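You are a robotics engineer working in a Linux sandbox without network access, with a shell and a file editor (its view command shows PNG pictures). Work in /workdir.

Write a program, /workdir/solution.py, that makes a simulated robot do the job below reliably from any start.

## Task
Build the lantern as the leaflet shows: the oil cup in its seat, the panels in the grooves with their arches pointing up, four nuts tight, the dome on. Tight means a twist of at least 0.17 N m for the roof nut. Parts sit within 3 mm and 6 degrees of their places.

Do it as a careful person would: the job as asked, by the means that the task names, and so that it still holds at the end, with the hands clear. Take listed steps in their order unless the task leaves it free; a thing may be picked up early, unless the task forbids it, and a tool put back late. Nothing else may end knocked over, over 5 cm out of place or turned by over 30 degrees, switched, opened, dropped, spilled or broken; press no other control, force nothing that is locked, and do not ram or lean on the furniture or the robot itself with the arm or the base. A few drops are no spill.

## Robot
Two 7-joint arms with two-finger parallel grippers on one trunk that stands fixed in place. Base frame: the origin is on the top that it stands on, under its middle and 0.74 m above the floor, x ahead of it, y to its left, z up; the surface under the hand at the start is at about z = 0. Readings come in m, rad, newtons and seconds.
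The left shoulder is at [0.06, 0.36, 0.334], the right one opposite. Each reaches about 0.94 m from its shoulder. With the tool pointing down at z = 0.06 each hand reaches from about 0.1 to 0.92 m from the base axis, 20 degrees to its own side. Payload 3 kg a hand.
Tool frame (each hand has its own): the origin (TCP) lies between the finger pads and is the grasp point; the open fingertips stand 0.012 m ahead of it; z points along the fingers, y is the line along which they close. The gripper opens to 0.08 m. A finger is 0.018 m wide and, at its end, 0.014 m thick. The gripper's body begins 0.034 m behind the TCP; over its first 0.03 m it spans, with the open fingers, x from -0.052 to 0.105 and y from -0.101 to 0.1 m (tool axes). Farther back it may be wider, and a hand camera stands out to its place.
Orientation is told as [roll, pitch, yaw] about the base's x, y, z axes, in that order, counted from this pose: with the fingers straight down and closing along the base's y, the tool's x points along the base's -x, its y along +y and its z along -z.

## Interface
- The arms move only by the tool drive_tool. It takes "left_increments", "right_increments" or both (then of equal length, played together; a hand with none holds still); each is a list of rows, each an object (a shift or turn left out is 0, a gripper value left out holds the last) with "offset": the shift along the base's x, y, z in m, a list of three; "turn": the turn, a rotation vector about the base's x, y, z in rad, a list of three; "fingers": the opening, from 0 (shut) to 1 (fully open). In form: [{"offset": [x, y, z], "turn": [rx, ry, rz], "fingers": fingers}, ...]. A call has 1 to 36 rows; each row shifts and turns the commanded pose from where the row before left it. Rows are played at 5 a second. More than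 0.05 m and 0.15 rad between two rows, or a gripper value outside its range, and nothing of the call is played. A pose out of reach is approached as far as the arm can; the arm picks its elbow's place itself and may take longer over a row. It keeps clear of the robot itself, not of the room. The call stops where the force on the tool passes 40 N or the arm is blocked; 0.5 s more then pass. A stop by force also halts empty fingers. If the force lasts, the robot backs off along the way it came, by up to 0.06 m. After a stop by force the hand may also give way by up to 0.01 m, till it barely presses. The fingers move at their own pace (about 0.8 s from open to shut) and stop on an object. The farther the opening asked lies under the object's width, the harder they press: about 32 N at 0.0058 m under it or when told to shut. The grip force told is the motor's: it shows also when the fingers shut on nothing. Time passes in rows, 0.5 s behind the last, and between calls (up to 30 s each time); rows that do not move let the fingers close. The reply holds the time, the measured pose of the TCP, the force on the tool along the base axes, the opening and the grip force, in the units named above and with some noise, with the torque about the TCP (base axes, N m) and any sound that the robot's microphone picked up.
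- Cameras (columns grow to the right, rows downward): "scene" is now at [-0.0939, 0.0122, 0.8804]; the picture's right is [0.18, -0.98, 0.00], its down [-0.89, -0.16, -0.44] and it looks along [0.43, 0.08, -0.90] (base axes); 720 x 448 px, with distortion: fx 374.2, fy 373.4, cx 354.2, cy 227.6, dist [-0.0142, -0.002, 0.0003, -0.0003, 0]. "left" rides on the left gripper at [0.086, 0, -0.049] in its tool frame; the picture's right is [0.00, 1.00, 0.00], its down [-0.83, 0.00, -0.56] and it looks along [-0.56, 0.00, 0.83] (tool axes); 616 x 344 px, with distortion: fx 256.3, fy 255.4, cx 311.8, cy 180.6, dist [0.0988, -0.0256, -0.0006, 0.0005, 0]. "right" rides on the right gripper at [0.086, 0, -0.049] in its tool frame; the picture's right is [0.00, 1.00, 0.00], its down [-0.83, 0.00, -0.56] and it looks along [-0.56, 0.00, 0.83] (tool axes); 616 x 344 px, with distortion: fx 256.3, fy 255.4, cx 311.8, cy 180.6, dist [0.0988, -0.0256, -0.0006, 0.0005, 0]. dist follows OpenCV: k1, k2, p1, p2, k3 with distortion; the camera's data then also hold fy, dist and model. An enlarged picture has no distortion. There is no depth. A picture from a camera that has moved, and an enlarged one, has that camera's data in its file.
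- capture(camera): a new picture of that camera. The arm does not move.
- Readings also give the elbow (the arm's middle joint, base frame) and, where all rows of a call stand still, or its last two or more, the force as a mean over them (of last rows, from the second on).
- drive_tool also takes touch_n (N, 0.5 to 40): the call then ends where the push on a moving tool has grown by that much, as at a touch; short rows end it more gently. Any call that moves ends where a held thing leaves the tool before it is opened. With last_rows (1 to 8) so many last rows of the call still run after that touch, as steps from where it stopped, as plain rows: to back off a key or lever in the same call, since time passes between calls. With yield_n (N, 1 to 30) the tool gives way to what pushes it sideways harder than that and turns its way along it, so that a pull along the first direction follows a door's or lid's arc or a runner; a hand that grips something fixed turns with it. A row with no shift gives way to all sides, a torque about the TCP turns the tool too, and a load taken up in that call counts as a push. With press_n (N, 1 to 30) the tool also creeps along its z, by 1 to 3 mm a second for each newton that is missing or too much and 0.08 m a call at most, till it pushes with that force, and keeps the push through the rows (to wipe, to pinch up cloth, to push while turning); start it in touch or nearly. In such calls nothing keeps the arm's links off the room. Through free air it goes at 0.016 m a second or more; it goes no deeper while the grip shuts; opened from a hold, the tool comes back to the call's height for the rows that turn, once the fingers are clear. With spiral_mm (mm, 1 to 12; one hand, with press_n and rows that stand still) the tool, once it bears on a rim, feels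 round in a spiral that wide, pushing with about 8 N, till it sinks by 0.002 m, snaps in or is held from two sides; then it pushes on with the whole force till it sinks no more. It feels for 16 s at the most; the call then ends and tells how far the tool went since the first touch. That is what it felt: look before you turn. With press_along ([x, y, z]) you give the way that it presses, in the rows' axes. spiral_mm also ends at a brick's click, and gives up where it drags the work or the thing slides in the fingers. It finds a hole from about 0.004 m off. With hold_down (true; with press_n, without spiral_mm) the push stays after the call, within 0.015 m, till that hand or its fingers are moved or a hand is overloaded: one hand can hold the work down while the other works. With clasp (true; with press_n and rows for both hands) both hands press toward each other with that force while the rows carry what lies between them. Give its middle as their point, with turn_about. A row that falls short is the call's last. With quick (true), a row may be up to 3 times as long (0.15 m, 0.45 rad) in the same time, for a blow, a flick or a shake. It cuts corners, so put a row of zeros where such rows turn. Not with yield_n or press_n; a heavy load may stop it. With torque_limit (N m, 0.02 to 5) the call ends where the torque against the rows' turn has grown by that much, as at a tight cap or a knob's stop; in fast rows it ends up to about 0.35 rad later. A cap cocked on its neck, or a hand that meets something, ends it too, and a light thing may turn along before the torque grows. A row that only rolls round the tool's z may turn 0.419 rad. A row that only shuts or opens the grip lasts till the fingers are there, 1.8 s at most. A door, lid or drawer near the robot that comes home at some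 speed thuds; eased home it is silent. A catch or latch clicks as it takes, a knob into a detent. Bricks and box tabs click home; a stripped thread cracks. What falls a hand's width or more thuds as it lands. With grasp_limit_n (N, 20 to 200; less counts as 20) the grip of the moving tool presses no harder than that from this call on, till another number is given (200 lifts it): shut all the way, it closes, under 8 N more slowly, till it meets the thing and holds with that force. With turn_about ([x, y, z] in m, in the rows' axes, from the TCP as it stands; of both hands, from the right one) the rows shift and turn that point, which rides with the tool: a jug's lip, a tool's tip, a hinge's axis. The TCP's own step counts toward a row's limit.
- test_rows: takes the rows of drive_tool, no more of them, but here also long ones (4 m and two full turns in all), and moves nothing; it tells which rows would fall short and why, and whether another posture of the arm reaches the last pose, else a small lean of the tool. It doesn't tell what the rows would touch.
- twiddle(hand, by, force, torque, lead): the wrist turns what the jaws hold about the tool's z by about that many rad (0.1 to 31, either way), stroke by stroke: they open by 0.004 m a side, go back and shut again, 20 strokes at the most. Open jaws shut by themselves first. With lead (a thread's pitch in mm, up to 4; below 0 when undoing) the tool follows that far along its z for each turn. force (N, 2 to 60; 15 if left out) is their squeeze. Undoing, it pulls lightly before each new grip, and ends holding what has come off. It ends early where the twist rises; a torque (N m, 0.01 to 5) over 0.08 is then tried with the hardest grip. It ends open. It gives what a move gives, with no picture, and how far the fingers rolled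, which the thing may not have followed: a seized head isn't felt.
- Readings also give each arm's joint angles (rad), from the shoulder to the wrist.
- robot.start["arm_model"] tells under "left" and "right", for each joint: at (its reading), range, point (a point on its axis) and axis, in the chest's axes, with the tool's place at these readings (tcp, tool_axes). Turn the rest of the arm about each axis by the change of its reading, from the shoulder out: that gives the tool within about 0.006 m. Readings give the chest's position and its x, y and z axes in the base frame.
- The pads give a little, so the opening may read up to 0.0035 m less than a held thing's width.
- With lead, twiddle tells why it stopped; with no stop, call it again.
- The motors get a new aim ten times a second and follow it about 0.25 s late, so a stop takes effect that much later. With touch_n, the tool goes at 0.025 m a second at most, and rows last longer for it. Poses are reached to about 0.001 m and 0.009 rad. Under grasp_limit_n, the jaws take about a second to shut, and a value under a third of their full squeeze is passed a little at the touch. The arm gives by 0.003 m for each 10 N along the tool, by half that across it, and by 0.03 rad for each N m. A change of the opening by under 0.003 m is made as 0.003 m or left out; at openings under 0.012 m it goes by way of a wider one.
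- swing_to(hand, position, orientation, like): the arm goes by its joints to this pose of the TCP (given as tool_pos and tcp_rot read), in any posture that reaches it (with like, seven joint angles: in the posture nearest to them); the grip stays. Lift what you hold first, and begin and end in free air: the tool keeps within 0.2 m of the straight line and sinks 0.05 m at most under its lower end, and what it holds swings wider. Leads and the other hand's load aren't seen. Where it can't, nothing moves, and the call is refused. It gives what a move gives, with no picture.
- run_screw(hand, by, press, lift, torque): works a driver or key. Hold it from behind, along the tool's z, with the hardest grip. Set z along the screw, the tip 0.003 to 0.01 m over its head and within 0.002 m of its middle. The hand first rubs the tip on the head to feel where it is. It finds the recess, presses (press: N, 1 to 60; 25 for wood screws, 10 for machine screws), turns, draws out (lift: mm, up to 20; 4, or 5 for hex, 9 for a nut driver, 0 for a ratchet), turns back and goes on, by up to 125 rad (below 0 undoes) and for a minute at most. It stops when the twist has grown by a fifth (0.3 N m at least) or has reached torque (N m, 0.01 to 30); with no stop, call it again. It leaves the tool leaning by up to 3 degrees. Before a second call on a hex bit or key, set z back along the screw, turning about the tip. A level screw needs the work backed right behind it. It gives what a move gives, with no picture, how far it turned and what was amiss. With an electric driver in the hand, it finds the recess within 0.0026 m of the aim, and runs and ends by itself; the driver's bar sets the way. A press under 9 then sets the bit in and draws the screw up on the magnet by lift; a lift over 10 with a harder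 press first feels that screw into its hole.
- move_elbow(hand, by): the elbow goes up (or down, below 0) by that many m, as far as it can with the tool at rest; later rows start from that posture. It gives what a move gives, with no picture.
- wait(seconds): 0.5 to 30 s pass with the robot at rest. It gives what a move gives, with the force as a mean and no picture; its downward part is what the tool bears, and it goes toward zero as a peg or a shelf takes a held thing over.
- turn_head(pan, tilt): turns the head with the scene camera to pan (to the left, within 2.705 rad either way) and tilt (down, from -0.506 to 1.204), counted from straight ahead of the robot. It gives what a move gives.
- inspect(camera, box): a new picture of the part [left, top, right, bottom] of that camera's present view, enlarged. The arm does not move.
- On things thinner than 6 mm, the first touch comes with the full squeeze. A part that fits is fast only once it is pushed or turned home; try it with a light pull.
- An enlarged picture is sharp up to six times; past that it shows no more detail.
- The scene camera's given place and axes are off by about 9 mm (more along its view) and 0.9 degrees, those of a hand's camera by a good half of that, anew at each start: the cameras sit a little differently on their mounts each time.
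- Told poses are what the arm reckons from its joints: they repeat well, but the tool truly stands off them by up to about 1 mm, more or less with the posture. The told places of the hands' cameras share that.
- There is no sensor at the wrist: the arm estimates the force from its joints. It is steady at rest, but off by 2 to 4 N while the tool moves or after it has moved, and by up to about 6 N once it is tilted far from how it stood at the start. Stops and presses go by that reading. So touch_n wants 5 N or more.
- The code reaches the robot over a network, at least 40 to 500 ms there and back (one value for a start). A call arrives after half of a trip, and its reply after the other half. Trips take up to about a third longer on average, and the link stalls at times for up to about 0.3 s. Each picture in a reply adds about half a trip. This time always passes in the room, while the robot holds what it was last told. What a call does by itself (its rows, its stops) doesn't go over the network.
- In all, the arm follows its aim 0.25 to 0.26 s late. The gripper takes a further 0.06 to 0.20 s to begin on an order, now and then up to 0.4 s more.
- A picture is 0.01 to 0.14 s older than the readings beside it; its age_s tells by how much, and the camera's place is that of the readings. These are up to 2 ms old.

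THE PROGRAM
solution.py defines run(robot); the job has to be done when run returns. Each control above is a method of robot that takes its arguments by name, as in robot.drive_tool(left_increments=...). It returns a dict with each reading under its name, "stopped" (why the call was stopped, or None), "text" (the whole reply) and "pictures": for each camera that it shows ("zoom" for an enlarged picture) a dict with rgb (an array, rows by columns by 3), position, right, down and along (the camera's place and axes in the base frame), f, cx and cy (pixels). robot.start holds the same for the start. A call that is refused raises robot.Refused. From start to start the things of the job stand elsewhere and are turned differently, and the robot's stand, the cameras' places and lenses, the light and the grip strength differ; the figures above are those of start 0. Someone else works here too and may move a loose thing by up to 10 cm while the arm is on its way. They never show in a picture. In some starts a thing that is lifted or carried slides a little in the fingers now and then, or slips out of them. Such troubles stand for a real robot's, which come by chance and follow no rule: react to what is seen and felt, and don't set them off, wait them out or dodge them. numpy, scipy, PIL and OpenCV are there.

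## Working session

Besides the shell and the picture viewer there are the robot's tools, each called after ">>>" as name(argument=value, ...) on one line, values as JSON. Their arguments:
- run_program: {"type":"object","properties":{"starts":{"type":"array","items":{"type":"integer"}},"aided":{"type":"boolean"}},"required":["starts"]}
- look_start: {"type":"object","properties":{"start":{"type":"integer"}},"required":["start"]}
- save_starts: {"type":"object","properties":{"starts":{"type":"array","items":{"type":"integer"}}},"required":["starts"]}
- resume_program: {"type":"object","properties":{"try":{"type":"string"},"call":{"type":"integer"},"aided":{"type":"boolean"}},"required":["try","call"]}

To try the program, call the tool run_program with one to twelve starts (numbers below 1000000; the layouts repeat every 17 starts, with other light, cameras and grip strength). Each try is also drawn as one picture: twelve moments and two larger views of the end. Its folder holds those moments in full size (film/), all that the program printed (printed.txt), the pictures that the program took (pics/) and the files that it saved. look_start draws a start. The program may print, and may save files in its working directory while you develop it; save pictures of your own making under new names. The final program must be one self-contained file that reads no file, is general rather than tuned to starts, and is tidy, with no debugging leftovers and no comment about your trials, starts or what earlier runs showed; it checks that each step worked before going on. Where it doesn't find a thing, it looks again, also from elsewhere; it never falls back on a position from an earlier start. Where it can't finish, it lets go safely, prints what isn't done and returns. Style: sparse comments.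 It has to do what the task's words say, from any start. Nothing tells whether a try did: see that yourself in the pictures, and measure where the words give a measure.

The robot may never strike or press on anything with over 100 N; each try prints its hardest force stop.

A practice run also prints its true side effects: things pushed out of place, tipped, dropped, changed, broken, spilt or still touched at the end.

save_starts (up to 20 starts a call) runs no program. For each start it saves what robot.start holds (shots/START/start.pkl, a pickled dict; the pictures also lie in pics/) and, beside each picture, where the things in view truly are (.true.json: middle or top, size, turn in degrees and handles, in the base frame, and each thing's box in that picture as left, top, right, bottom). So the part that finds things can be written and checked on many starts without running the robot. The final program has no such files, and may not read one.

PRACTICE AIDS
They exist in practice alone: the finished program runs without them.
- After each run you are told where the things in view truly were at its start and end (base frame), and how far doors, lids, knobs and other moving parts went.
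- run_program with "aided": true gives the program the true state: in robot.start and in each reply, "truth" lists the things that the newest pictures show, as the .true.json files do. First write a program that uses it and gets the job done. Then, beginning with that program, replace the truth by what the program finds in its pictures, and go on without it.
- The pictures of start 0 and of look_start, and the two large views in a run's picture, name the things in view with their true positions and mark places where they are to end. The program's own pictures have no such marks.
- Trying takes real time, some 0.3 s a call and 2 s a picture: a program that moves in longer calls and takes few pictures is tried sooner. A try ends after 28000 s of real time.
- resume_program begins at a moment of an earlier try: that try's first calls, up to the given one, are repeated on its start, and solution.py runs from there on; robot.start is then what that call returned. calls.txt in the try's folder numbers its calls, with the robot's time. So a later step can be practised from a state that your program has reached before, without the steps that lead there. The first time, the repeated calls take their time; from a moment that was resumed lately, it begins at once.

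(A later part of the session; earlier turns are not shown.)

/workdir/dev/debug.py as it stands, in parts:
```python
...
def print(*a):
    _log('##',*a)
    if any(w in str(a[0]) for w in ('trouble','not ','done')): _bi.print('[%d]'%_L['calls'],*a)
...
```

View /workdir/start0/pics/000_scene.png

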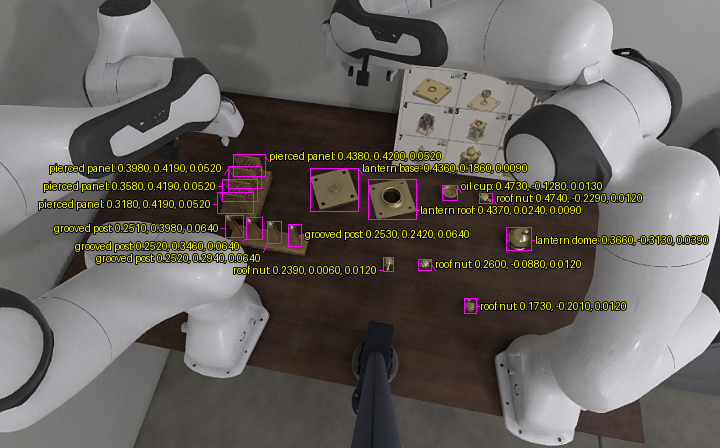

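```bash
cd /workdir && cut -c1-200 runs/017_start5/log.txt | sed -n 1,400p | grep -v identify | head -330
```

```text
[5 5s] calibrate [-2.23  5.31 -1.22 -0.96  6.62 -4.08] cpu 0.2
[7 6s] calibrate [ 1.28  4.96 -1.65  1.68 -3.76 -2.99] cpu 0.2
[23 21s] map_room (np.float64(0.745), np.float64(0.62), np.float64(-0.78), [(array([ 0.5 , -0.26]), 2)]) cpu 0.0
[23 21s] ## site cost 0.23559156692427233
[23 21s] choose ('cup', np.float64(0.64), 'left', array([ 0.62,  0.11,  0.65,  2.47, -0.12,  0.59,  0.85]), 'tilt 0') cpu 1.1
[23 21s] fetch cup left  
[27 30s]   fit v27 cup 0.71 mv [2.3 1.4 0.2] [0. 0. 0.] err [-1.  -0.1  0.2] 0.0 tilt 0.0/0
[29 32s]   fit v29 cup 0.68 mv [ 0.2 -0.2 -0.3] [0. 0. 0.] err [-0.8 -0.2 -0.3] 0.0 tilt 0.0/0
[35 38s]   fit v35 cup* 0.71 mv [-0.2 -0.4 -0.7] [0.1 0.  0. ] err [-0.7  0.1 -1.1] 0.0 tilt 0.2/0
[36 42s] insert left cup 
[37 42s]   fit v37 base 0.80 mv [-2.5  1.1 -0. ] [0.  0.  0.1] err [-1.5  0.2 -0. ] 0.1 tilt 0.0/0
[39 43s]   fit v39 cup* 0.67 mv [-0.9 -1.1 -0.6] [-0.5  0.   0. ] err [-1.3 -1.4 -0.9] 0.0 tilt 0.6/0
[39 43s]   fit v39 base 0.76 mv [ 0.4 -0.  -1.1] [ 0.  0. -0.] err [-1.1  0.2 -1.1] 0.1 tilt 0.0/0
[43 48s] ## cup left -0.4 [-0.1 -0.4 -0.4] [0.6 0.4 1.8]
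[43 48s] release left cup base 
[47 52s]   fit v47 base 0.75 mv [-0.4 -0.3 -0.9] [0. 0. 0.] err [-1.5 -0.1 -0.9] 0.1 tilt 0.0/0
[47 52s]   fit v47 cup 0.55 mv [0.2 0.1 0. ] [-0.2  0.1 -0. ] err [-2.3  0.1 -0.9] 0.0 tilt 0.2/0
[47 52s] choose ('post', np.float64(1.49), 'right', array([ 0.5 ,  0.69,  0.98,  1.68, -0.63,  1.11, -0.96]), 'tilt 0') cpu 0.8
[47 52s] fetch post right  
[52 61s]   fit v52 post rack 0.75 mv [ 1.5  0.4 -0.8] [0.  0.  0.1] 
[54 64s]   fit v54 post 0.71 mv [-0.2  0.2  0.1] [ 0.2  0.1 -0.6] err [-1.7 -0.8 -1.2] -0.8 tilt 0.3/0
[60 71s]   fit v60 post* 0.74 mv [ 0.3 -0.6 -0.1] [-0.1 -0.4 -0.1] err [-1.4 -0.2 -0.8] 0.0 tilt 0.2/0
[61 74s] insert right post 
[62 74s]   fit v62 base 0.86 mv [1.  0.4 0.4] [0.  0.  0.1] err [-0.6  0.3  0.4] 0.2 tilt 0.0/0
[64 76s]   fit v64 post* 0.80 mv [-0.2 -0.3  0.1] [-0.2  0.1 -0. ] err [-1.4  0.9 -0.9] 0.1 tilt 0.2/0
[64 76s]   fit v64 base 0.80 mv [-0.1 -0.3 -0.4] [ 0.   0.  -0.1] err [-0.7 -0.  -0. ] 0.2 tilt 0.0/0
[68 81s] ## post left -0.6 [ 0.   0.1 -0.6] [ 0.  -1.4  0.4]
[68 81s] release right post base 
[72 84s]   fit v72 base 0.82 mv [ 0.   0.3 -0.5] [ 0.   0.  -0.2] err [-0.7  0.3 -0.5] -0.0 tilt 0.0/0
[72 84s]   fit v72 post 0.80 mv [-0.   0.3  0. ] [ 0.3 -0.  -0.2] err [-1.3 -0.2 -1. ] -0.2 tilt 0.3/0
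[72 84s] choose ('post', np.float64(1.55), 'right', array([ 0.69,  0.38,  0.68,  1.93, -0.3 ,  0.93, -1.12]), 'tilt 0') cpu 1.3
[72 84s] fetch post right  
[74 88s]   fit v74 post rack 0.76 mv [-0.3 -0.8 -0.6] [ 0.   0.  -0.1] 
[76 90s]   fit v76 post 0.70 mv [0.2 0.2 0. ] [ 0.3  0.2 -0.6] err [-0.9 -0.1 -1.1] -0.9 tilt 0.4/0
[82 97s]   fit v82 post* 0.75 mv [ 0.1 -0.   0.4] [ 0.1 -0.1 -0.1] err [-1.6 -1.1 -0.7] -0.2 tilt 0.5/0
[83 100s] insert right post 
[84 100s]   fit v84 base 0.81 mv [-0.2  0.1  0.4] [ 0.  0. -0.] err [-0.9  0.4  0.4] -0.0 tilt 0.0/0
[86 102s]   fit v86 post* 0.76 mv [ 0.3 -0.3  0.1] [-0.  -0.2 -0.1] err [-0.5  0.1 -0.6] 0.2 tilt 0.4/1
[86 102s]   fit v86 base 0.77 mv [ 0.6 -0.2 -0.7] [0.  0.  0.1] err [-0.2  0.2 -0.3] 0.1 tilt 0.0/0
[90 107s] ## post left 0.3 [-0.1  0.7  0.3] [ 0.9 -1.4  0.9]
[90 107s] release right post base 
[94 110s]   fit v94 base 0.77 mv [-0.5  0.2 -0.3] [ 0.   0.  -0.1] err [-0.8  0.3 -0.3] 0.0 tilt 0.0/0
[94 110s]   fit v94 post 0.79 mv [-0.3  0.2  0. ] [ 0.2  0.2 -0.1] err [-1.4 -0.3 -0.8] -0.1 tilt 0.3/0
[94 110s] choose ('post', np.float64(1.0), 'right', array([ 0.37,  0.3 ,  1.  ,  2.12, -0.33,  0.88, -2.63]), 'tilt 0') cpu 0.8
[94 110s] fetch post right  
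[96 114s]   fit v96 post rack 0.86 mv [0.2 0.1 0.3] [ 0.  0. -0.] 
[98 116s]   fit v98 post 0.75 mv [-0.  -0.4 -0.1] [-0.4  0.5 -0.2] err [-1.2 -0.2 -0.3] -0.6 tilt 0.6/0
[104 123s]   fit v104 post* 0.74 mv [-0.1  0.5 -0.4] [ 0.3 -0.   0.1] err [-1.  -0.5 -0. ] -0.2 tilt 0.6/0
[107 128s] insert right post 
[108 128s]   fit v108 base 0.80 mv [0.2 0.1 0.1] [0.  0.  0.2] err [-0.5  0.4  0.1] 0.2 tilt 0.0/0
[110 130s]   fit v110 post* 0.90 mv [-1.1 -0.3 -0.8] [-0.3  0.  -0.1] err [-1.   0.9 -1. ] -0.1 tilt 0.4/0
[110 130s]   fit v110 base 0.61 mv [-0.3 -0.5 -0.6] [ 0.  0. -0.] err [-0.8 -0.1 -0.5] 0.2 tilt 0.0/0
[114 136s] ## post left -0.7 [ 0.1  0.5 -0.7] [ 0.8 -0.6 -0.9]
[114 136s] release right post base 
[118 139s]   fit v118 base 0.78 mv [ 0.4  0.3 -0.1] [ 0.  0. -0.] err [-0.5  0.3 -0.1] 0.2 tilt 0.0/0
[118 139s]   fit v118 post 0.65 mv [ 0.1  0.1 -0. ] [ 0.4 -0.1  0.4] err [-0.8 -0.4 -0.6] 0.6 tilt 0.4/0
[118 139s] choose ('post', np.float64(2.0), 'right', array([0.71, 0.02, 0.58, 2.36, 0.5 , 0.74, 1.44]), 'tilt 20') cpu 0.6
[118 139s] fetch post right  
[120 144s]   fit v120 post rack 0.87 mv [-0.5 -0.5 -0.8] [0. 0. 0.] 
[122 146s]   fit v122 post 0.71 mv [ 0.1 -0.1  0.1] [-0.3  0.  -0.2] err [-1.5  0.1 -1.2] -0.5 tilt 0.3/0
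[128 154s]   fit v128 post* 0.81 mv [-0.2 -0.  -0.1] [-0.2  0.1  0.1] err [-1.   0.3 -0.4] 0.4 tilt 0.4/0
[130 159s] insert right post 
[131 159s]   fit v131 base 0.73 mv [-0.1  0.1  0.2] [ 0.   0.  -0.2] err [-0.5  0.4  0.2] 0.0 tilt 0.0/0
[133 161s]   fit v133 post* 0.86 mv [-0.4  1.  -1.4] [ 0.9 -0.2 -0.1] err [-1.6  0.3 -1.8] 0.3 tilt 1.0/0
[133 161s]   fit v133 base 0.59 mv [-0.1 -0.3 -1. ] [ 0.  0. -0.] err [-0.7  0.1 -0.8] 0.0 tilt 0.0/0
[137 167s] ## post left -1.5 [ 0.6 -0.4 -1.5] [ 0.3 -1.7 -1.7]
[137 167s] release right post base 
[141 171s]   fit v141 base 0.74 mv [ 0.1 -0.5  0.2] [0.  0.  0.3] err [-0.6 -0.4  0.2] 0.3 tilt 0.0/0
[141 171s]   fit v141 post 0.63 mv [ 0.3  0.1 -0. ] [ 0.3 -0.1 -0.5] err [-0.6 -0.3 -0.3] -0.1 tilt 0.3/0
[141 171s] choose ('panel', np.float64(0.7), 'left', array([ 0.35,  0.18,  0.02,  2.13, -0.  ,  0.83, -0.92]), 'tilt 0') cpu 1.3
[141 171s] fetch panel left  
[144 177s]   fit v144 panel rack 0.68 mv [-2.2  0.9 -0.6] [0. 0. 0.] 
[146 179s]   fit v146 panel 0.61 mv [0.6 0.8 0. ] [ 0.1 -0.3  0.2] err [ 0.4  0.2 -1.1] 0.5 tilt 0.4/2
[152 187s]   fit v152 panel* 0.71 mv [-1.1 -0.8  0.8] [-0.4  0.3  0.1] err [-1.   0.7  0.5] 0.5 tilt 0.4/1
[153 191s] insert left panel 
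[154 191s]   fit v154 base 0.78 mv [ 0.4  0.7 -0.5] [0. 0. 0.] err [-0.1  0.3 -0.5] 0.3 tilt 0.0/0
[156 192s]   fit v156 panel* 0.76 mv [-0.1  0.7 -0.6] [ 0.2  0.1 -0.4] err [-0.8 -0.9  0.1] -0.0 tilt 0.3/1
[156 192s]   fit v156 base 0.72 mv [ 0.  -0.3 -0.2] [ 0.   0.  -0.2] err [-0.1 -0.  -0.7] 0.1 tilt 0.0/0
[156 192s]   fit v156 post 0.74 mv [ 0.1 -0.3  0. ] [-0.2 -0.1  1.7] err [-0.9 -0.5 -1.2] 1.7 tilt 0.2/0
[156 192s]   fit v156 post 0.70 mv [-0.1  0.1 -0. ] [-0.1 -0.2  0.1] err [-1.1 -0.5 -1.2] 0.2 tilt 0.1/0
[162 202s] ## panel left 0.6 [-0.1 -0.6  0.6] [0.7 1.2 1.1]
[162 202s] release left panel base 
[166 206s]   fit v166 base 0.76 mv [ 0.2  0.  -0.9] [0. 0. 0.] err [ 0.1  0.  -0.9] 0.2 tilt 0.0/0
[166 206s]   fit v166 panel 0.86 mv [0.  0.2 0. ] [ 0.3 -0.  -0.1] err [-0.6 -0.1 -1.4] 0.1 tilt 0.3/0
[166 206s] choose ('panel', np.float64(0.46), 'left', array([ 0.37,  0.1 ,  0.04,  2.25, -0.01,  0.79, -0.87]), 'tilt 0') cpu 0.9
[166 206s] fetch panel left  
[168 210s]   fit v168 panel rack 0.65 mv [ 2.   0.2 -1. ] [0.  0.  0.1] 
[170 212s]   fit v170 panel 0.59 mv [0.2 0.5 0. ] [-0.1  0.1  0.2] err [ 0.9  0.1 -1.5] 0.6 tilt 0.1/3
[176 219s]   fit v176 panel* 0.70 mv [-1.4 -0.6  0.3] [-0.3  0.4  0. ] err [-1.7  0.1 -0.6] -0.4 tilt 0.9/0
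[177 221s] insert left panel 
[178 221s]   fit v178 base 0.74 mv [-1.5  0.1 -0.4] [0.  0.  0.1] err [-1.4  0.1 -0.4] 0.2 tilt 0.0/0
[180 222s]   fit v180 panel* 0.74 mv [-0.1 -0.   0.4] [-0.  -0.1 -0.2] err [-1.1  0.4 -1. ] 0.1 tilt 0.3/1
[180 222s]   fit v180 base 0.73 mv [ 0.1 -0.  -0.5] [ 0.   0.  -0.1] err [-1.3  0.1 -1. ] 0.2 tilt 0.0/0
[180 222s]   fit v180 post 0.83 mv [ 0.1 -0.1 -0. ] [-0.3  0.   0.5] err [-1.4 -0.3 -1.5] 1.1 tilt 0.1/0
[180 222s]   fit v180 post 0.69 mv [0.1 0.  0. ] [-0.1  0.3 -1.1] err [-1.7 -0.2 -1.5] 0.6 tilt 0.1/0
[186 232s] ## panel left 1.0 [0.4 0.4 1. ] [0.4 0.7 0. ]
[186 232s] release left panel base 
[190 235s]   fit v190 base 0.70 mv [-0.1 -0.1 -1. ] [ 0.  0. -0.] err [-1.4 -0.  -1. ] 0.1 tilt 0.0/0
[190 235s]   fit v190 panel 0.71 mv [ 0.5 -0.   0. ] [ 0.   0.2 -0.2] err [-1.7 -0.4 -1.5] -0.0 tilt 0.2/0
[190 235s] choose ('panel', np.float64(0.46), 'left', array([ 0.43,  0.02,  0.03,  2.35, -0.  ,  0.77, -0.82]), 'tilt 0') cpu 0.8
[190 235s] fetch panel left  
[192 239s]   fit v192 panel rack 0.67 mv [-2.3 -0.4 -0.7] [0.  0.  0.2] 
[194 241s]   fit v194 panel 0.71 mv [0.  0.2 0. ] [-0.8  2.7 -0.1] err [-1.9 -0.4 -1.3] -0.5 tilt 2.8/3
[200 248s]   fit v200 panel* 0.75 mv [-1.2 -0.7  0.1] [-0.3  0.3  0. ] err [-1.2 -0.7 -0.7] -0.4 tilt 3.1/3
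[201 252s] insert left panel 
[202 252s]   fit v202 base 0.69 mv [ 1.2  0.  -0.5] [ 0.   0.  -0.1] err [-0.1 -0.  -0.5] 0.1 tilt 0.0/0
[204 253s]   fit v204 panel* 0.75 mv [-0.3  1.1  0.4] [ 0.2  0.2 -0.2] err [-1.1  0.1 -0.3] 0.1 tilt 0.3/1
[204 253s]   fit v204 base 0.69 mv [ 0.1 -0.1 -0.2] [ 0.  0. -0.] err [-0.1 -0.1 -0.8] 0.0 tilt 0.0/0
[204 253s]   fit v204 post 0.66 mv [ 0.1  0.1 -0. ] [-0.1 -0.1  0.5] err [-0.2  0.4 -1.3] 0.1 tilt 0.2/0
[204 253s]   fit v204 post 0.80 mv [ 0.1 -0.2  0. ] [-0.1 -0.1 -0.4] err [-0.3 -0.7 -1.3] 0.6 tilt 0.1/0
[210 264s] ## panel left 0.5 [ 0.1 -0.2  0.5] [0.1 0.2 1.9]
[210 264s] release left panel base 
[214 267s]   fit v214 base 0.71 mv [ 0.3 -0.1 -1. ] [0.  0.  0.1] err [ 0.3 -0.2 -1. ] 0.1 tilt 0.0/0
[214 267s]   fit v214 panel 0.88 mv [0.  0.4 0. ] [ 0.3 -0.  -0.2] err [-1.1  0.  -1.5] -0.1 tilt 0.3/0
[214 267s] choose ('panel', np.float64(0.22), 'left', array([ 0.52, -0.06,  0.  ,  2.45,  0.  ,  0.75, -0.76]), 'tilt 0') cpu 1.0
[214 267s] fetch panel left  
[216 272s]   fit v216 panel rack 0.77 mv [-0.4 -0.2 -0.7] [0. 0. 0.] 
[218 274s]   fit v218 panel 0.52 mv [ 0.2 -0.6 -0. ] [-0.7  2.6  0.5] err [-2.6 -0.9 -0.3] 0.1 tilt 2.7/4
[224 280s]   fit v224 panel* 0.72 mv [-1.2 -0.2 -1.1] [-0.   0.4  0. ] err [-0.6 -1.1 -1.9] 0.2 tilt 3.1/3
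[225 282s] insert left panel 
[226 282s]   fit v226 base 0.71 mv [-1.8  0.5 -0.3] [0.  0.  0.1] err [-1.6  0.3 -0.3] 0.2 tilt 0.0/0
[228 284s]   fit v228 panel* 0.77 mv [-0.1  0.2  1. ] [ 0.1 -0.1 -0.4] err [-1.6  0.1 -1. ] -0.7 tilt 0.1/0
[228 284s]   fit v228 base 0.68 mv [ 0.5 -0.6 -0.1] [ 0.   0.  -0.1] err [-1.1 -0.2 -0.4] 0.1 tilt 0.0/0
[228 284s]   fit v228 post 0.73 mv [ 0.3  0.  -0. ] [-0.1  0.1 -1.4] err [-1.7 -0.6 -0.9] -1.2 tilt 0.1/0
[228 284s]   fit v228 post 0.64 mv [-0.3 -0.4 -0. ] [-0.2  0.2 -0.6] err [-1.3 -0.1 -1. ] -0.4 tilt 0.1/0
[234 294s] ## panel left -0.3 [ 0.2 -0.5 -0.3] [-0.1 -0.7  0.3]
[234 294s] release left panel base 
[238 298s]   fit v238 base 0.68 mv [-0.3 -0.  -0.8] [0.  0.  0.1] err [-1.4 -0.2 -0.8] 0.3 tilt 0.0/0
[238 298s]   fit v238 panel 0.78 mv [0.1 0.  0. ] [0.  0.2 0.6] err [-2.1  0.  -1.3] -0.2 tilt 0.2/0
[238 298s] choose ('roof', np.float64(0.48), 'left', array([ 0.69,  0.48,  0.  ,  1.88, -0.  ,  0.78, -0.96]), 'tilt 0') cpu 1.1
[238 298s] fetch roof left  
[240 301s]   fit v240 roof 0.76 mv [-3.2  1.5  0.3] [0. 0. 0.] err [-1.9  0.1  0.3] -0.1 tilt 0.0/0
[242 302s]   fit v242 roof 0.66 mv [0.6 0.2 0.1] [0.  0.  0.1] err [-1.3  0.3  0.1] -0.0 tilt 0.0/0
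[248 310s]   fit v248 roof* 0.58 mv [-0.8  0.4  0.1] [ 0.2  0.3 -0. ] err [-1.3 -0.  -0.4] -0.1 tilt 0.5/0
[249 314s] insert left roof 
[250 314s]   fit v250 base 0.73 mv [ 1.2  0.1 -0.2] [0. 0. 0.] err [-0.2 -0.1 -0.2] 0.3 tilt 0.0/0
[252 316s]   fit v252 roof* 0.63 mv [-0.9  0.9  0.1] [ 0.3 -0.1  0. ] err [-0.8 -0.1 -0. ] 0.2 tilt 0.4/0
[252 316s]   fit v252 base 0.73 mv [-0.   0.2  0. ] [ 0.  0. -0.] err [-0.2  0.  -0.1] 0.3 tilt 0.0/0
[256 321s] ## roof left 0.5 [ 0.4 -0.9  0.5] [ 1.5 -0.6 -0.8]
[256 321s] release left roof base 
[260 325s]   fit v260 base 0.58 mv [ 1.2 -1.1  0.1] [ 0.   0.  -0.1] err [ 0.9 -1.1  0.1] 0.2 tilt 0.0/0
[260 325s]   fit v260 roof 0.65 mv [ 0.  0. -0.] [-0.  -0.1  0. ] err [-0.1 -0.1  0. ] 0.2 tilt 0.1/0
[260 325s] stand_up nut
[260 325s] choose ('nut', np.float64(2.01), 'right', array([-0.54, -0.12,  0.09,  2.79,  0.21,  1.33,  0.11]), 'tilt 50') cpu 1.3
[260 325s] fetch nut right  
[263 331s]   fit v263 nut 0.60 mv [3.3 3.  0.5] [ 0.  -0.   1.1] err [-0.6  0.5  0.6] 0.0 tilt 93.0/93
[265 333s]   fit v265 nut 0.52 mv [0.  0.4 0.8] [-0.   0.   0.2] err [-0.5  1.   0.9] 0.0 tilt 93.0/93
[271 340s]   fit v271 nut* 0.49 mv [ 0.4 -0.  -0.6] [-0.6 -0.6  0.1] err [0.4 1.4 0.4] 0.0 tilt 92.2/93
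[271 340s] set_down right nut 
[277 350s]   fit v277 nut* 0.61 mv [ 0.2 -0.2 -0.3] [ 1.6 -0.8 -0.1] err [-0.3 -0.4 -0.8] 0.0 tilt 9.6/9
[279 353s] release right nut
[283 356s]   fit v283 nut 0.52 mv [-0.6 -0.3 -0.9] [0. 0. 0.] err [-1.2 -0.1 -1.2] 0.0 tilt 0.0/0
[283 356s] choose ('nut', np.float64(0.53), 'right', array([ 1.01,  0.31, -0.  ,  2.17,  0.  ,  0.66, -2.12]), 'tilt 0') cpu 1.8
[283 356s] fetch nut right  
[285 360s]   fit v285 nut 0.49 mv [0.  0.1 0.4] [0. 0. 0.] err [-1.1  0.1  0.1] 0.0 tilt 0.0/0
[287 362s]   fit v287 nut 0.46 mv [ 0.  -0.2 -1. ] [0. 0. 0.] err [-1.1 -0.1 -1.3] 0.0 tilt 0.0/0
[293 369s]   fit v293 nut* 0.49 mv [ 1.1 -0.6  0.7] [ 0.   0.2 -0. ] err [ 0.4 -0.2  0.2] 0.0 tilt 0.5/0
[294 372s] insert right nut 
[295 372s]   fit v295 base 0.60 mv [-1.   0.6 -0. ] [ 0.  0. -0.] err [-0.  -0.4 -0. ] 0.2 tilt 0.0/0
[297 374s]   fit v297 nut* 0.53 mv [-0.5  0.2  0.5] [-0.1 -0.2 -0. ] err [-1.2 -0.6  0.2] 0.0 tilt 0.1/0
[297 374s]   fit v297 base 0.60 mv [-0.5  0.6 -1.5] [0.  0.  0.1] err [-0.5  0.1 -1.5] 0.2 tilt 0.0/0
[297 374s]   fit v297 post 0.51 mv [-0.2  0.3  0. ] [-0.3 -0.4 -1.9] err [-1.3  0.3 -2.1] -1.1 tilt 0.6/0
[301 378s] ## nut left 2.0 [0.4 0.2 9. ] [-0.4 -1.3  0.7]
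[303 447s] ## t: 447.4
left_tool_pos: [0.3314, 0.36, 0.6138]
left_tcp_rot: [-0.002, 0.0, 0.946]
left_contact_force: [0.6, 0.5, -0.2]
left_mean force: [0.57, 0.37, -0.19]
left_wrist_torque: [0.07, 0.03, 0.02]
left_opening: 0.0737
left_grasp_force: 0.1
left_joint angles: [-0.017, -0.752, 0.009, 2.002, 0.007, 1.89, 0.937]
left_elbow: [-0.0949, 0.3571, 0.6209]
right_tool_pos: [0.4153, -0.1477, 0.1332]
right_tcp_rot: [0.007, 0.005, -1.061]
right_contact_force: [0.2, -2.0, 0.6]
right_mean force: [0.33, -2.14, 0.61]
right_wrist_torque: [0.17, -0.14, 0.03]
right_opening: 0.0584
right_grasp_force: 0.1
right_joint angles: [0.361, 0.003, 0.176, 2.69, 0.009, 0.442, 1.592]
right_elbow: [0.1319, -0.3171, 0.65]
chest position: [0.0, 0.0, 0.334]
chest axes: [[1.0, 0.0, 0.0], [0.0, 1.0, 0.0], [0.0, 0.0, 1.0]]
head pan, tilt: [-0.056, 1.079]
fingers rolled: 13.614
strokes: 7
[304 510s] ## t: 509.5
left_tool_pos: [0.3314, 0.36, 0.6138]
left_tcp_rot: [-0.002, 0.0, 0.946]
left_contact_force: [0.7, 0.1, -0.3]
left_mean force: [0.59, 0.19, -0.22]
left_wrist_torque: [0.11, 0.04, 0.02]
left_opening: 0.0737
left_grasp_force: 0.0
left_joint angles: [-0.017, -0.752, 0.009, 2.002, 0.007, 1.89, 0.937]
left_elbow: [-0.0949, 0.3571, 0.6209]
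right_tool_pos: [0.4158, -0.1494, 0.1309]
right_tcp_rot: [0.003, 0.007, -1.068]
right_contact_force: [0.0, -0.8, -0.1]
right_mean force: [-0.04, -0.73, -0.15]
right_wrist_torque: [0.19, -0.18, -0.02]
right_opening: 0.0384
right_grasp_force: 0.0
right_joint angles: [0.302, 0.01, 0.23, 2.69, 0.01, 0.44, 1.592]
right_elbow: [0.1339, -0.317, 0.649]
chest position: [0.0, 0.0, 0.334]
chest axes: [[1.0, 0.0, 0.0], [0.0, 1.0, 0.0], [0.0, 0.0, 1.0]]
head pan, tilt: [-0.056, 1.079]
fingers rolled: 15.708
strokes: 6
[305 566s] STOP twiddle the twist at the wrist rose to the torque asked for
[305 566s] ## t: 566.0
left_tool_pos: [0.3314, 0.36, 0.6138]
left_tcp_rot: [-0.002, 0.0, 0.946]
left_contact_force: [0.4, 0.0, -0.3]
left_mean force: [0.45, 0.06, -0.32]
left_wrist_torque: [0.12, 0.02, 0.03]
left_opening: 0.0737
left_grasp_force: 0.1
left_joint angles: [-0.017, -0.752, 0.009, 2.002, 0.007, 1.89, 0.937]
left_elbow: [-0.0949, 0.3571, 0.6209]
right_tool_pos: [0.416, -0.1498, 0.128]
right_tcp_rot: [-0.001, -0.007, 1.946]
right_contact_force: [-0.3, -0.3, 0.8]
right_mean force: [-0.01, -0.17, 0.68]
right_wrist_torque: [-0.16, -0.09, 0.02]
right_opening: 0.038
right_grasp_force: 0.1
right_joint angles: [0.253, 0.019, 0.278, 2.688, 0.005, 0.433, -1.419]
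right_elbow: [0.1371, -0.317, 0.6479]
chest position: [0.0, 0.0, 0.334]
chest axes: [[1.0, 0.0, 0.0], [0.0, 1.0, 0.0], [0.0, 0.0, 1.0]]
head pan, tilt: [-0.056, 1.079]
fingers rolled: 9.495
strokes: 6
stopped: the twist at the wrist rose to the torque asked for
[305 566s] release right nut base 
[309 570s]   fit v309 base 0.59 mv [-1.  -0.1 -0. ] [0.  0.  0.5] err [-1.6  0.1 -0. ] 0.7 tilt 0.0/0
[309 570s]   fit v309 nut 0.55 mv [ 0.4  0.3 -0.8] [-0.4  0.1  0. ] err [-1.1  0.6 -1.1] 0.0 tilt 0.4/0
[309 570s] stand_up nut
[309 570s] choose ('nut', inf) cpu 0.3
[309 570s] make_room nut
[309 570s] choose ('nut', np.float64(1.07), 'left', array([ 1.15,  0.31,  0.09,  2.16, -0.04,  0.67,  1.54]), 'tilt 0') cpu 1.1
[309 570s] fetch nut left  
[313 579s]   fit v313 nut 0.62 mv [3.1 1.  0.7] [ 0.  -0.  -0.2] err [-0.4 -0.4  0.8] 0.0 tilt 93.0/93
[315 581s]   fit v315 nut 0.47 mv [-0.4 -0.1  0.1] [ 0.   0.  -0.7] err [-0.9 -0.3  0.2] 0.0 tilt 93.0/93
[321 588s]   fit v321 nut* 0.43 mv [ 1.1  0.2 -1.1] [ 0.6 -2.2 -0. ] err [ 0.4 -0.2 -1.3] 0.0 tilt 95.5/93
[321 588s] set_down left nut 
[327 598s]   fit v327 nut* 0.54 mv [-1.7  0.1 -0.7] [ 1.5 -2.5  0. ] err [-2.6 -0.8 -1.7] 0.0 tilt 89.9/90
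[329 601s] release left nut
[333 605s]   fit v333 nut 0.55 mv [1.4 0.1 0.5] [ 0.   0.  -0.1] err [-1.2  0.9  0.6] 0.0 tilt 93.0/90
[333 605s] stand_up nut
[333 605s] choose ('nut', inf) cpu 0.3
[333 605s] make_room nut
[333 605s] choose ('nut', np.float64(0.29), 'left', array([ 0.95,  0.5 , -0.3 ,  1.92, -0.17,  0.65, -1.8 ]), 'tilt 15') cpu 3.4
[333 605s] fetch nut left  
[335 610s]   fit v335 nut 0.62 mv [-0.4  0.1  0.6] [-0.  -0.  -0.4] err [-1.5  0.9  0.7] 0.0 tilt 93.0/90
[337 612s]   fit v337 nut 0.51 mv [ 0.7 -0.6  0.2] [-0.  -0.   1.5] err [-1.   0.7  0.3] 0.0 tilt 93.0/90
[343 619s]   fit v343 nut* 0.52 mv [-2.  -0.3 -1.2] [-0.2  0.4  0. ] err [-2.  -0.  -1.9] 0.0 tilt 93.6/90
[343 619s] set_down left nut 
[346 624s]   fit v346 nut* 0.50 mv [-1.4  1.2 -0.2] [0.8 1.4 0. ] err [-0.4  0.2 -1.4] 0.0 tilt 91.6/90
[348 627s] release left nut
[352 630s]   fit v352 nut 0.56 mv [-1.7 -0.3  0.1] [-0.   0.  -0.3] err [-1.7  0.1  0.2] 0.0 tilt 93.0/93
[352 630s] stand_up nut
[352 630s] choose ('nut', np.float64(2.01), 'right', array([ 1.12,  0.46,  0.15,  2.01, -1.01,  1.2 , -0.71]), 'tilt 50') cpu 0.7
[352 630s] fetch nut right  
[356 638s]   fit v356 nut 0.64 mv [0.8 0.4 0.6] [0.  0.  0.5] err [-0.9  0.4  0.7] 0.0 tilt 93.0/93
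[358 639s]   fit v358 nut 0.54 mv [ 0.1 -0.6  0.6] [-0.  -0.  -0.1] err [-0.8 -0.2  0.7] 0.0 tilt 93.0/93
[364 646s]   fit v364 nut* 0.50 mv [-0.4 -0.1  1.4] [ 0.4  0.8 -0.1] err [-1.  -0.6  2.1] 0.0 tilt 91.7/92
[364 646s] set_down right nut 
[367 653s]   fit v367 nut* 0.63 mv [-0.4 -1.4 -0.8] [ 1.7 -1.   0. ] err [-0.8 -0.5 -0.8] 0.0 tilt 10.0/9
[369 656s] release right nut
[373 660s]   fit v373 nut 0.49 mv [-0.2  0.  -0.4] [0. 0. 0.] err [-0.7 -0.5 -0.7] 0.0 tilt 0.0/0
[373 660s] choose ('nut', np.float64(0.87), 'right', array([ 1.02,  0.31, -0.01,  2.16,  0.  ,  0.67, -1.87]), 'tilt 0') cpu 1.5
[373 660s] fetch nut right  
[375 664s]   fit v375 nut 0.50 mv [0.1 0.1 0. ] [0. 0. 0.] err [-0.6 -0.4 -0.3] 0.0 tilt 0.0/0
[377 665s]   fit v377 nut 0.48 mv [-0.5 -0.2 -1. ] [0. 0. 0.] err [-1.  -0.6 -1.3] 0.0 tilt 0.0/0
[383 673s]   fit v383 nut* 0.47 mv [ 1.1 -0.9  0.7] [ 0.2  0.4 -0. ] err [ 0.1 -0.4  0.3] 0.0 tilt 0.2/0
[384 677s] insert right nut 
[385 677s]   fit v385 base 0.74 mv [-0.5 -1.   0.5] [0.  0.  0.1] err [-2.  -0.9  0.5] 0.7 tilt 0.0/0
[387 678s]   fit v387 nut* 0.50 mv [-0.3 -0.7 -0. ] [-0.2  0.2  0. ] err [-1.5 -0.1 -0.5] 0.0 tilt 0.3/0
[387 678s]   fit v387 base 0.85 mv [-1.  -0.8  1. ] [ 0.   0.  -0.1] err [-3.  -1.7  1.5] 0.6 tilt 0.0/0
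[387 678s]   fit v387 post 0.35 mv [-0.7 -0.5 -0.1] [ 0.7 -1.1  0. ] err [-4.6 -2.9  0.9] 0.1 tilt 1.2/0
[391 683s] ## nut left 0.3 [0.5 0.2 7.3] [-0.1 -0.7 -0.4]
[393 706s] STOP twiddle the grip shut on nothing
[393 706s] ## t: 706.3
left_tool_pos: [0.332, 0.3599, 0.6141]
left_tcp_rot: [-0.002, 0.0, 0.105]
left_contact_force: [1.2, 0.1, 0.1]
left_mean force: [1.26, 0.15, 0.07]
left_wrist_torque: [0.11, 0.1, -0.03]
left_opening: 0.0403
left_grasp_force: 0.2
left_joint angles: [-0.002, -0.749, 0.0, 1.998, 0.002, 1.89, 0.103]
left_elbow: [-0.095, 0.36, 0.622]
right_tool_pos: [0.415, -0.0681, 0.1303]
right_tcp_rot: [0.007, 0.007, -1.454]
right_contact_force: [0.2, -0.6, -0.6]
right_mean force: [0.19, -0.59, -0.64]
right_wrist_torque: [0.09, 0.01, 0.26]
right_opening: 0.0
right_grasp_force: 28.2
right_joint angles: [1.147, 0.127, -0.442, 2.543, 0.122, 0.476, 2.054]
right_elbow: [0.1392, -0.2698, 0.638]
chest position: [0.0, 0.0, 0.334]
chest axes: [[1.0, 0.0, 0.0], [0.0, 1.0, 0.0], [0.0, 0.0, 1.0]]
head pan, tilt: [-0.056, 1.079]
fingers rolled: 2.618
strokes: 2
stopped: the grip shut on nothing
[394 708s] STOP twiddle the jaws are shut, and hold nothing
[394 708s] ## t: 708.5
left_tool_pos: [0.332, 0.3599, 0.6141]
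left_tcp_rot: [-0.002, 0.0, 0.105]
left_contact_force: [1.3, 0.1, -0.1]
left_mean force: [1.26, 0.15, 0.04]
left_wrist_torque: [0.11, 0.11, -0.03]
left_opening: 0.0403
left_grasp_force: 0.1
left_joint angles: [-0.002, -0.749, 0.0, 1.998, 0.002, 1.89, 0.103]
left_elbow: [-0.095, 0.36, 0.622]
right_tool_pos: [0.415, -0.0681, 0.1303]
right_tcp_rot: [0.007, 0.007, -1.454]
right_contact_force: [0.2, -0.6, -0.7]
right_mean force: [0.17, -0.62, -0.67]
right_wrist_torque: [0.09, 0.0, 0.26]
right_opening: 0.0
right_grasp_force: 27.9
right_joint angles: [1.147, 0.127, -0.442, 2.543, 0.122, 0.476, 2.054]
```

```bash
cd /workdir && for f in dev/x1.py dev/x1a.py dev/x1c.py dev/x2.py; do echo "--- $f"; cat $f; done; cut -c1-220 runs/020_start5/printed.txt | head -60
```

```text
--- dev/x1.py

def run(robot):
    _L['out']=open('views.pkl','wb')
    job=Job(robot); c=job.cell; rng=np.random.default_rng(1); out=[]
    c.survey([job.base, job.cup, job.roof, job.dome, *job.racks, *job.nuts])
    for arm in c.arms:
        c.other(arm).park(); n=0
        for it in range(300):
            if n>=26: break
            centre=[(0.06,.36),(0.06,-.36),(0,0)][it%3]; a=rng.uniform(-1.5,1.5); r=rng.uniform(.14,.3)
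            p=np.array(centre)+r*np.array([np.cos(a),np.sin(a)])
            G=shift(*p,.23)@spin(z=rng.uniform(-np.pi,np.pi))@FINGERS_DOWN
            cost,post=arm.rate(G[None,None],.03)
            if not np.isfinite(cost[0]): continue
            try: arm.travel(post[0])
            except Trouble as e:
                _log('x',e); continue
            n+=1
            for k in range(8):
                d=np.r_[unit(np.array(centre)-p)*rng.uniform(-.01,.06)+rng.normal(0,.015,2),0]; t=rng.uniform(-.6,.6)
                rows=[{'offset':(d/3).tolist(),'turn':[0,0,t/3]}]*3+[{'offset':[0,0,-.007]}]*30
                r=c.call('test_rows',**{arm.name+'_increments':rows})
                out.append(dict(arm=arm.name,joints=arm.joints,pose=arm.pose,d=d,t=t,text=r['text'],other=c.other(arm).joints))
        _pk.dump(out,open('x1.pkl','wb'))
--- dev/x1a.py
exec(open('/workdir/dev/lib.py').read())
import re
class R:
    class Refused(Exception): pass
r=R(); r.start=pickle.load(open('shots/5/start.pkl','rb')); c=Job(r).cell; A={a.name:a for a in c.arms}
o=pickle.load(open('runs/014_start5/x1.pkl','rb')); rows=[]
hand=hand_balls(.08)
for x in o:
    arm=A[x['arm']]; ch=arm.chain; P=x['pose']; m=re.search(r'\(row (\d+): ([^;]*); short by ([\d.]+)',x['text'])
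    poses=[]; 
    for k in range(1,34):
        f=min(k,3)/3; T=P.copy(); T[:3,:3]=spin(z=x['t']*f)[:3,:3]@P[:3,:3]; T[:3,3]+=x['d']*f+[0,0,-.007*max(k-3,0)]; poses.append(T)
    n=int(m.group(1)) if m else 34
    j=x['joints'][None]; J=[]
    for T in poses[:n]: j=ch.solve(j,T[None],3)[0]; J.append(j[0])
    rows.append(dict(arm=arm.name,J=np.array(J),why=m.group(2) if m else None,n=n,other=x['other'],alt='another posture' in x['text']))
pickle.dump(rows,open('dev/x1rows.pkl','wb'))
def parts(arm,J,oj):
    ch=arm.chain; oc=c.other(arm).chain; B=ch.balls(J); H=placed(ch.tool(J),hand)
    E=np.concatenate([B[:,-7:],H],1); rad=np.r_[ch.radii[-7:],hand[:,3]]
    out={}
    out['owncol']=(distance(E,[c.columns[arm.name]])-rad); out['othercol']=distance(E,[c.columns[c.other(arm).name]])-rad
    out['trunk']=distance(E,[(shift(-0.02), (0.07, 0.05, 0.05, 0, 0.9)), (shift(0.02), (0.07, 0.04, 0.02, 0, 0.2))])-rad
    out['own']=(norm(E[:,:,None]-B[:,None,:6],axis=-1)-.062).min(-1)-rad
    out['other']=(norm(E[:,:,None]-oc.balls(oj),axis=-1)-oc.radii).min(-1)-rad
    return out
if __name__=='__main__':
  import collections
  ok=collections.defaultdict(list)
  for w in rows:
    arm=A[w['arm']]; p=parts(arm,w['J'],w['other'])
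    if w['why'] and w['n']>1:
        k=min(p,key=lambda k:p[k][-1].min()); b=p[k][-1].argmin(); T=arm.chain.tool(w['J'][-1])
        print(w['arm'][0],w['why'][-12:],w['n'],w['alt'],k,b-7,'%.0f'%(p[k][-1].min()*1000),(T[:3,3]*1000).round(),'%.0f'%(heading(T[:3,0])/DEG))
    if w['n']>2:
        for k in p: ok[k].append(p[k][:w['n']-2].min()*1000)
  for k in ok: print(k,np.sort(ok[k])[:25].round())
--- dev/x1c.py
exec(open('/workdir/dev/x1a.py').read().split("if __name__")[0])
F=[];OK=[]
for w in rows:
    arm=A[w['arm']]; ch=arm.chain; p=parts(arm,w['J'],w['other']); J=w['J']
    E=np.concatenate([ch.balls(J)[:,-7:],placed(ch.tool(J),hand)],1); E=E-c.other(arm).chain.points[1]*[1,1,0]
    k=min(p,key=lambda k:p[k][-1].min())
    if w['why'] and 'body' in w['why'] and k in('other','othercol'): F.append(E[-2]*.7+E[-1]*.3)
    if w['n']>3: OK.append(E[:w['n']-2][-1])
F=np.array(F);OK=np.array(OK); rad=np.r_[ch.radii[-7:],hand[:,3]]; print(len(F),len(OK))
res=[]
for hx in np.arange(.07,.15,.01):
  for hy in np.arange(.07,.15,.01):
    for cr in (.02,.04,.06,.07):
      for zt in (.1,.11,.12,.13,.14):
        b=[(SAME,(hx,hy,cr,0,zt))]
        f=(distance(F,b)-rad).min(1); g=(distance(OK,b)-rad).min(1)
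        res.append((np.sum(g<f.max()),f.std(),hx,hy,cr,zt,f.max(),f.min()))
for r_ in sorted(res)[:12]: print(np.array(r_)*[1,1000,1000,1000,1000,1000,1000,1000])
--- dev/x2.py

def run(robot):
    _L['out']=open('views.pkl','wb')
    job=Job(robot) if 'arm_model' in robot.start else None
    _bi.print(list(robot.start.keys()))
fwd t 379.4 [ 415.  -147.3  130. ] yaw 1.37 F [2.6, -3.6, 5.1] Tz 0.13 op 0.0241    
b t 384.5 [ 414.9 -147.5  127.7] yaw -3.01 F [-0.1, -0.1, -0.8] Tz -0.1 op 0.0311    
fast t 437.6 [ 414.3 -147.2  127.5] yaw -3.00 F [-0.1, -0.5, 0.6] Tz 0.08 op 0.0313    
    [('base', [0.376, -0.107, 0.009], 178.0), ('post', [0.416, -0.149, 0.06], 84.0), (' nut', [0.416, -0.149, 0.127], 45.0)]
tw t 445.3 [ 415.6 -148.   127.4] yaw 1.35 F [-0.5, -0.8, -1.1] Tz 0.01 op 0.0382   1.92 2
tw t 455.2 [ 414.8 -148.4  127. ] yaw 1.36 F [-0.2, -0.6, -0.5] Tz -0.08 op 0.038   1.92 2
tw t 465.5 [ 415.6 -148.4  127.3] yaw 1.36 F [1.6, -1.7, -0.3] Tz 0.22 op 0.038   1.92 2
tw t 482.0 [ 415.9 -149.3  127.2] yaw 1.69 F [0.8, -1.7, 0.6] Tz -0.01 op 0.0378 the twist at the wrist rose to the torque asked for  1.134 3
    [('base', [0.376, -0.107, 0.009], 179.0), ('post', [0.416, -0.149, 0.06], 85.0), (' nut', [0.416, -0.149, 0.125], -15.0)]
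tw 0.25 t 496.4 [ 416.  -148.4  127.1] yaw -3.06 F [1.0, -1.2, -0.1] Tz -0.07 op 0.0378 the twist at the wrist rose to the torque asked for  0.035 2
    [('base', [0.376, -0.107, 0.009], 179.0), ('post', [0.416, -0.149, 0.06], 86.0), (' nut', [0.416, -0.149, 0.125], -15.0)]
tw 0.30 t 511.2 [ 416.2 -148.5  127.8] yaw -3.08 F [0.7, -0.3, 1.4] Tz -0.04 op 0.038 the twist at the wrist rose to the torque asked for  0.035 2
    [('base', [0.376, -0.107, 0.009], 179.0), ('post', [0.416, -0.149, 0.06], 85.0), (' nut', [0.416, -0.149, 0.125], -17.0)]
tw 0.40 t 527.6 [ 416.9 -149.2  127.8] yaw 2.73 F [0.2, -0.9, -0.1] Tz -0.03 op 0.0382 the twist at the wrist rose to the torque asked for  0.384 2
    [('base', [0.376, -0.107, 0.009], 179.0), ('post', [0.416, -0.149, 0.06], 85.0), (' nut', [0.416, -0.149, 0.125], -17.0)]
tw 0.55 t 537.8 [ 415.7 -149.7  127.8] yaw 2.28 F [1.4, -1.5, -0.4] Tz 0.18 op 0.0378   0.995 1
    [('base', [0.375, -0.107, 0.009], 178.0), ('post', [0.415, -0.149, 0.06], 84.0), (' nut', [0.415, -0.149, 0.125], -21.0)]
tw 0.80 t 547.4 [ 414.7 -150.4  127.8] yaw 2.28 F [-0.1, -1.2, -0.6] Tz 0.07 op 0.0378   0.995 1
    [('base', [0.375, -0.107, 0.009], 177.0), ('post', [0.414, -0.15, 0.06], 83.0), (' nut', [0.414, -0.15, 0.125], -23.0)]
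tw 1.20 t 556.1 [ 414.  -150.4  128.3] yaw 2.28 F [0.3, 0.2, -0.8] Tz 0.02 op 0.038   0.995 1
    [('base', [0.375, -0.107, 0.009], 177.0), ('post', [0.414, -0.15, 0.06], 83.0), (' nut', [0.414, -0.15, 0.125], -23.0)]
```

```bash
cd /workdir && cat runs/020_start5/solution.py | cut -c1-220 | head -60; ls runs/020_start5; tail -5 runs/020_start5/calls.txt | cut -c1-250
```

```text
import numpy as np
def run(robot):
    H='right'
    def show(tag,r):
        print(tag,'t %.1f'%r['t'],np.round(np.array(r[H+'_tool_pos'])*1000,1),'yaw %.2f'%r[H+'_tcp_rot'][2],'F',r[H+'_contact_force'],'Tz',r[H+'_wrist_torque'][2],'op',r[H+'_opening'],(r['stopped'] or '')[:80],r.get('hea
        return r
    def truth():
        T=robot.inspect(camera=H,box=[0,0,616,344])['truth']
        print('   ',[(t['name'][-4:],t['centre'],t['yaw']) for t in T if t['name'] in('lantern base',) or (t['name']=='roof nut' and t['centre'][2]>.1) or (t['name']=='grooved post' and t['centre'][0]>.4 and t['centre'][
    def d(tag,rows,**k): return robot.drive_tool(right_increments=rows,**k)
    def roll(a,n,dz=0): return [{'turn':[0,0,-a/n],'offset':[0,0,dz/n]}]*n
    def back(r): 
        a=(r[H+'_tcp_rot'][2]-3.28+np.pi)%(2*np.pi)-np.pi
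        return d('b',[{'fingers':.031/.08}]+roll(a,7,.1275-r[H+'_tool_pos'][2]))
    r=show('fwd',d('fwd',roll(.95,4),press_n=5))
    r=back(r); r=show('b',back(r))
    for k in range(8):
        r=d('s',([{'fingers':0}]+roll(1.92,5)+[{'fingers':.031/.08}]+roll(-1.92,5))*2)
    show('fast',r); truth()
    for k in range(14):
        r=show('tw',robot.twiddle(hand=H,by=1.92,lead=1,torque=.25,force=40))
        if r['stopped']: break
        back(r)
    truth()
    for q in(.25,.3,.4,.55,.8,1.2):
        back(r); r=show('tw %.2f'%q,robot.twiddle(hand=H,by=1.,lead=1,torque=q,force=40)); truth()
calls.txt
film
film.png
pics
printed.txt
solution.py
335 547.4 s twiddle
336 547.5 s inspect
337 550.0 s drive_tool
338 556.1 s twiddle
339 556.2 s inspect
```

```bash
cd /workdir && python3 - <<'E'
import json,glob,collections
for s in range(17):
    T=[]
    for f in glob.glob(f'shots/{s}/pics/*.true.json'):
        d=json.load(open(f)); d=d if isinstance(d,list) else d.get('things',d)
        for t in d:
            if not any(u['name']==t['name'] and sum(abs(a-b) for a,b in zip(u['centre'],t['centre']))<.01 for u in T): T.append(t)
    by=collections.defaultdict(list)
    for t in T: by[t['name'].split()[-1]].append((t.get('yaw'),t.get('tilt')))
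    print(s,{k:v for k,v in by.items() if k in('post','panel')},{k:[x[1] for x in v] for k,v in by.items() if k not in('post','panel')})
print(T[0])
E
```

```text
0 {'post': [(-89.0, 0), (-89.0, 0), (-89.0, 0), (-89.0, 0)], 'panel': [(-90.0, 2), (-90.0, 2), (-90.0, 2), (-90.0, 2)]} {'base': [0], 'cup': [0], 'roof': [0], 'dome': [0], 'nut': [93, 93, 93, 93]}
1 {'panel': [(-58.0, 2), (-58.0, 2), (-58.0, 2), (-58.0, 2)]} {'base': [0], 'cup': [0], 'roof': [0], 'dome': [0], 'nut': [93, 93, 93, 93], 'rack': [0, 0], 'leaflet': [0]}
2 {'post': [(-87.0, 0), (-87.0, 0), (-87.0, 0), (-87.0, 0)], 'panel': [(-101.0, 2), (-101.0, 2), (-101.0, 2), (-101.0, 2)]} {'base': [0], 'cup': [0], 'roof': [0], 'dome': [0], 'nut': [93, 93, 93, 93]}
3 {'post': [(-112.0, 0), (-112.0, 0), (-112.0, 0), (-112.0, 0)], 'panel': [(-91.0, 2), (-91.0, 2), (-91.0, 2), (-91.0, 2)]} {'base': [0], 'cup': [0], 'roof': [0], 'dome': [0], 'nut': [93, 93, 93, 93]}
4 {'post': [(-114.0, 0), (-114.0, 0), (-114.0, 0), (-114.0, 0)], 'panel': [(-104.0, 2), (-104.0, 2), (-104.0, 2), (-104.0, 2)]} {'base': [0], 'cup': [0], 'roof': [0], 'dome': [0], 'nut': [93, 93, 93, 93]}
5 {'post': [(-119.0, 0), (-119.0, 0), (-119.0, 0), (-119.0, 0)], 'panel': [(-74.0, 2), (-74.0, 2), (-74.0, 2), (-74.0, 2)]} {'base': [0], 'cup': [0], 'roof': [0], 'dome': [0], 'nut': [93, 93, 93, 93]}
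6 {'panel': [(-117.0, 2), (-117.0, 2), (-117.0, 2), (-117.0, 2)], 'post': [(-78.0, 0)]} {'base': [0], 'cup': [0], 'roof': [0], 'dome': [0], 'nut': [93, 93, 93, 93], 'leaflet': [0], 'rack': [0]}
7 {'post': [(-106.0, 0), (-106.0, 0), (-106.0, 0), (-106.0, 0)], 'panel': [(-73.0, 2), (-73.0, 2), (-73.0, 2), (-73.0, 2)]} {'base': [0], 'cup': [0], 'roof': [0], 'dome': [0], 'nut': [93, 93, 93, 93]}
8 {'post': [(-120.0, 0), (-120.0, 0), (-120.0, 0), (-120.0, 0)], 'panel': [(-94.0, 2), (-94.0, 2), (-94.0, 2), (-94.0, 2)]} {'base': [0], 'cup': [0], 'roof': [0], 'dome': [0], 'nut': [93, 93, 93, 93]}
9 {'post': [(-106.0, 0), (-106.0, 0), (-106.0, 0), (-106.0, 0)], 'panel': [(-86.0, 2), (-86.0, 2), (-86.0, 2), (-86.0, 2)]} {'base': [0], 'cup': [0], 'roof': [0], 'dome': [0], 'nut': [93, 93, 93, 93]}
10 {'post': [(-108.0, 0), (-108.0, 0), (-108.0, 0), (-108.0, 0)], 'panel': [(-102.0, 2), (-102.0, 2), (-102.0, 2), (-102.0, 2)]} {'base': [0], 'cup': [0], 'roof': [0], 'dome': [0], 'nut': [93, 93, 93, 93]}
11 {'post': [(-125.0, 0), (-125.0, 0), (-125.0, 0), (-125.0, 0)], 'panel': [(-107.0, 2), (-107.0, 2), (-107.0, 2), (-107.0, 2)]} {'base': [0], 'cup': [0], 'roof': [0], 'dome': [0], 'nut': [93, 93, 93, 93]}
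12 {'post': [(-94.0, 0), (-94.0, 0), (-94.0, 0), (-94.0, 0)], 'panel': [(-86.0, 2), (-86.0, 2), (-86.0, 2), (-86.0, 2)]} {'base': [0], 'cup': [0], 'roof': [0], 'dome': [0], 'nut': [93, 93, 93, 93]}
13 {'post': [(-85.0, 0), (-85.0, 0), (-85.0, 0), (-85.0, 0)], 'panel': [(-67.0, 2), (-67.0, 2), (-67.0, 2), (-67.0, 2)]} {'base': [0], 'cup': [0], 'roof': [0], 'dome': [0], 'nut': [93, 93, 93, 93]}
14 {'post': [(-78.0, 0), (-78.0, 0), (-78.0, 0), (-78.0, 0)], 'panel': [(-90.0, 2), (-90.0, 2), (-90.0, 2), (-90.0, 2)]} {'base': [0], 'cup': [0], 'roof': [0], 'dome': [0], 'nut': [93, 93, 93, 93]}
15 {'post': [(-101.0, 0), (-101.0, 0), (-101.0, 0), (-101.0, 0)], 'panel': [(-98.0, 2), (-98.0, 2), (-98.0, 2), (-98.0, 2)]} {'base': [0], 'cup': [0], 'roof': [0], 'dome': [0], 'nut': [93, 93, 93, 93]}
16 {'post': [(-98.0, 0), (-98.0, 0), (-98.0, 0), (-98.0, 0)], 'panel': [(-108.0, 2), (-108.0, 2), (-108.0, 2), (-108.0, 2)]} {'base': [0], 'cup': [0], 'roof': [0], 'dome': [0], 'nut': [93, 93, 93, 93]}
{'name': 'lantern base', 'centre': [0.353, 0.045, 0.009], 'size': [0.11, 0.11, 0.018], 'yaw': 124.0, 'tilt': 0, 'foot_top_z': [0.0, 0.018], 'box': [340, 213, 384, 253]}
```

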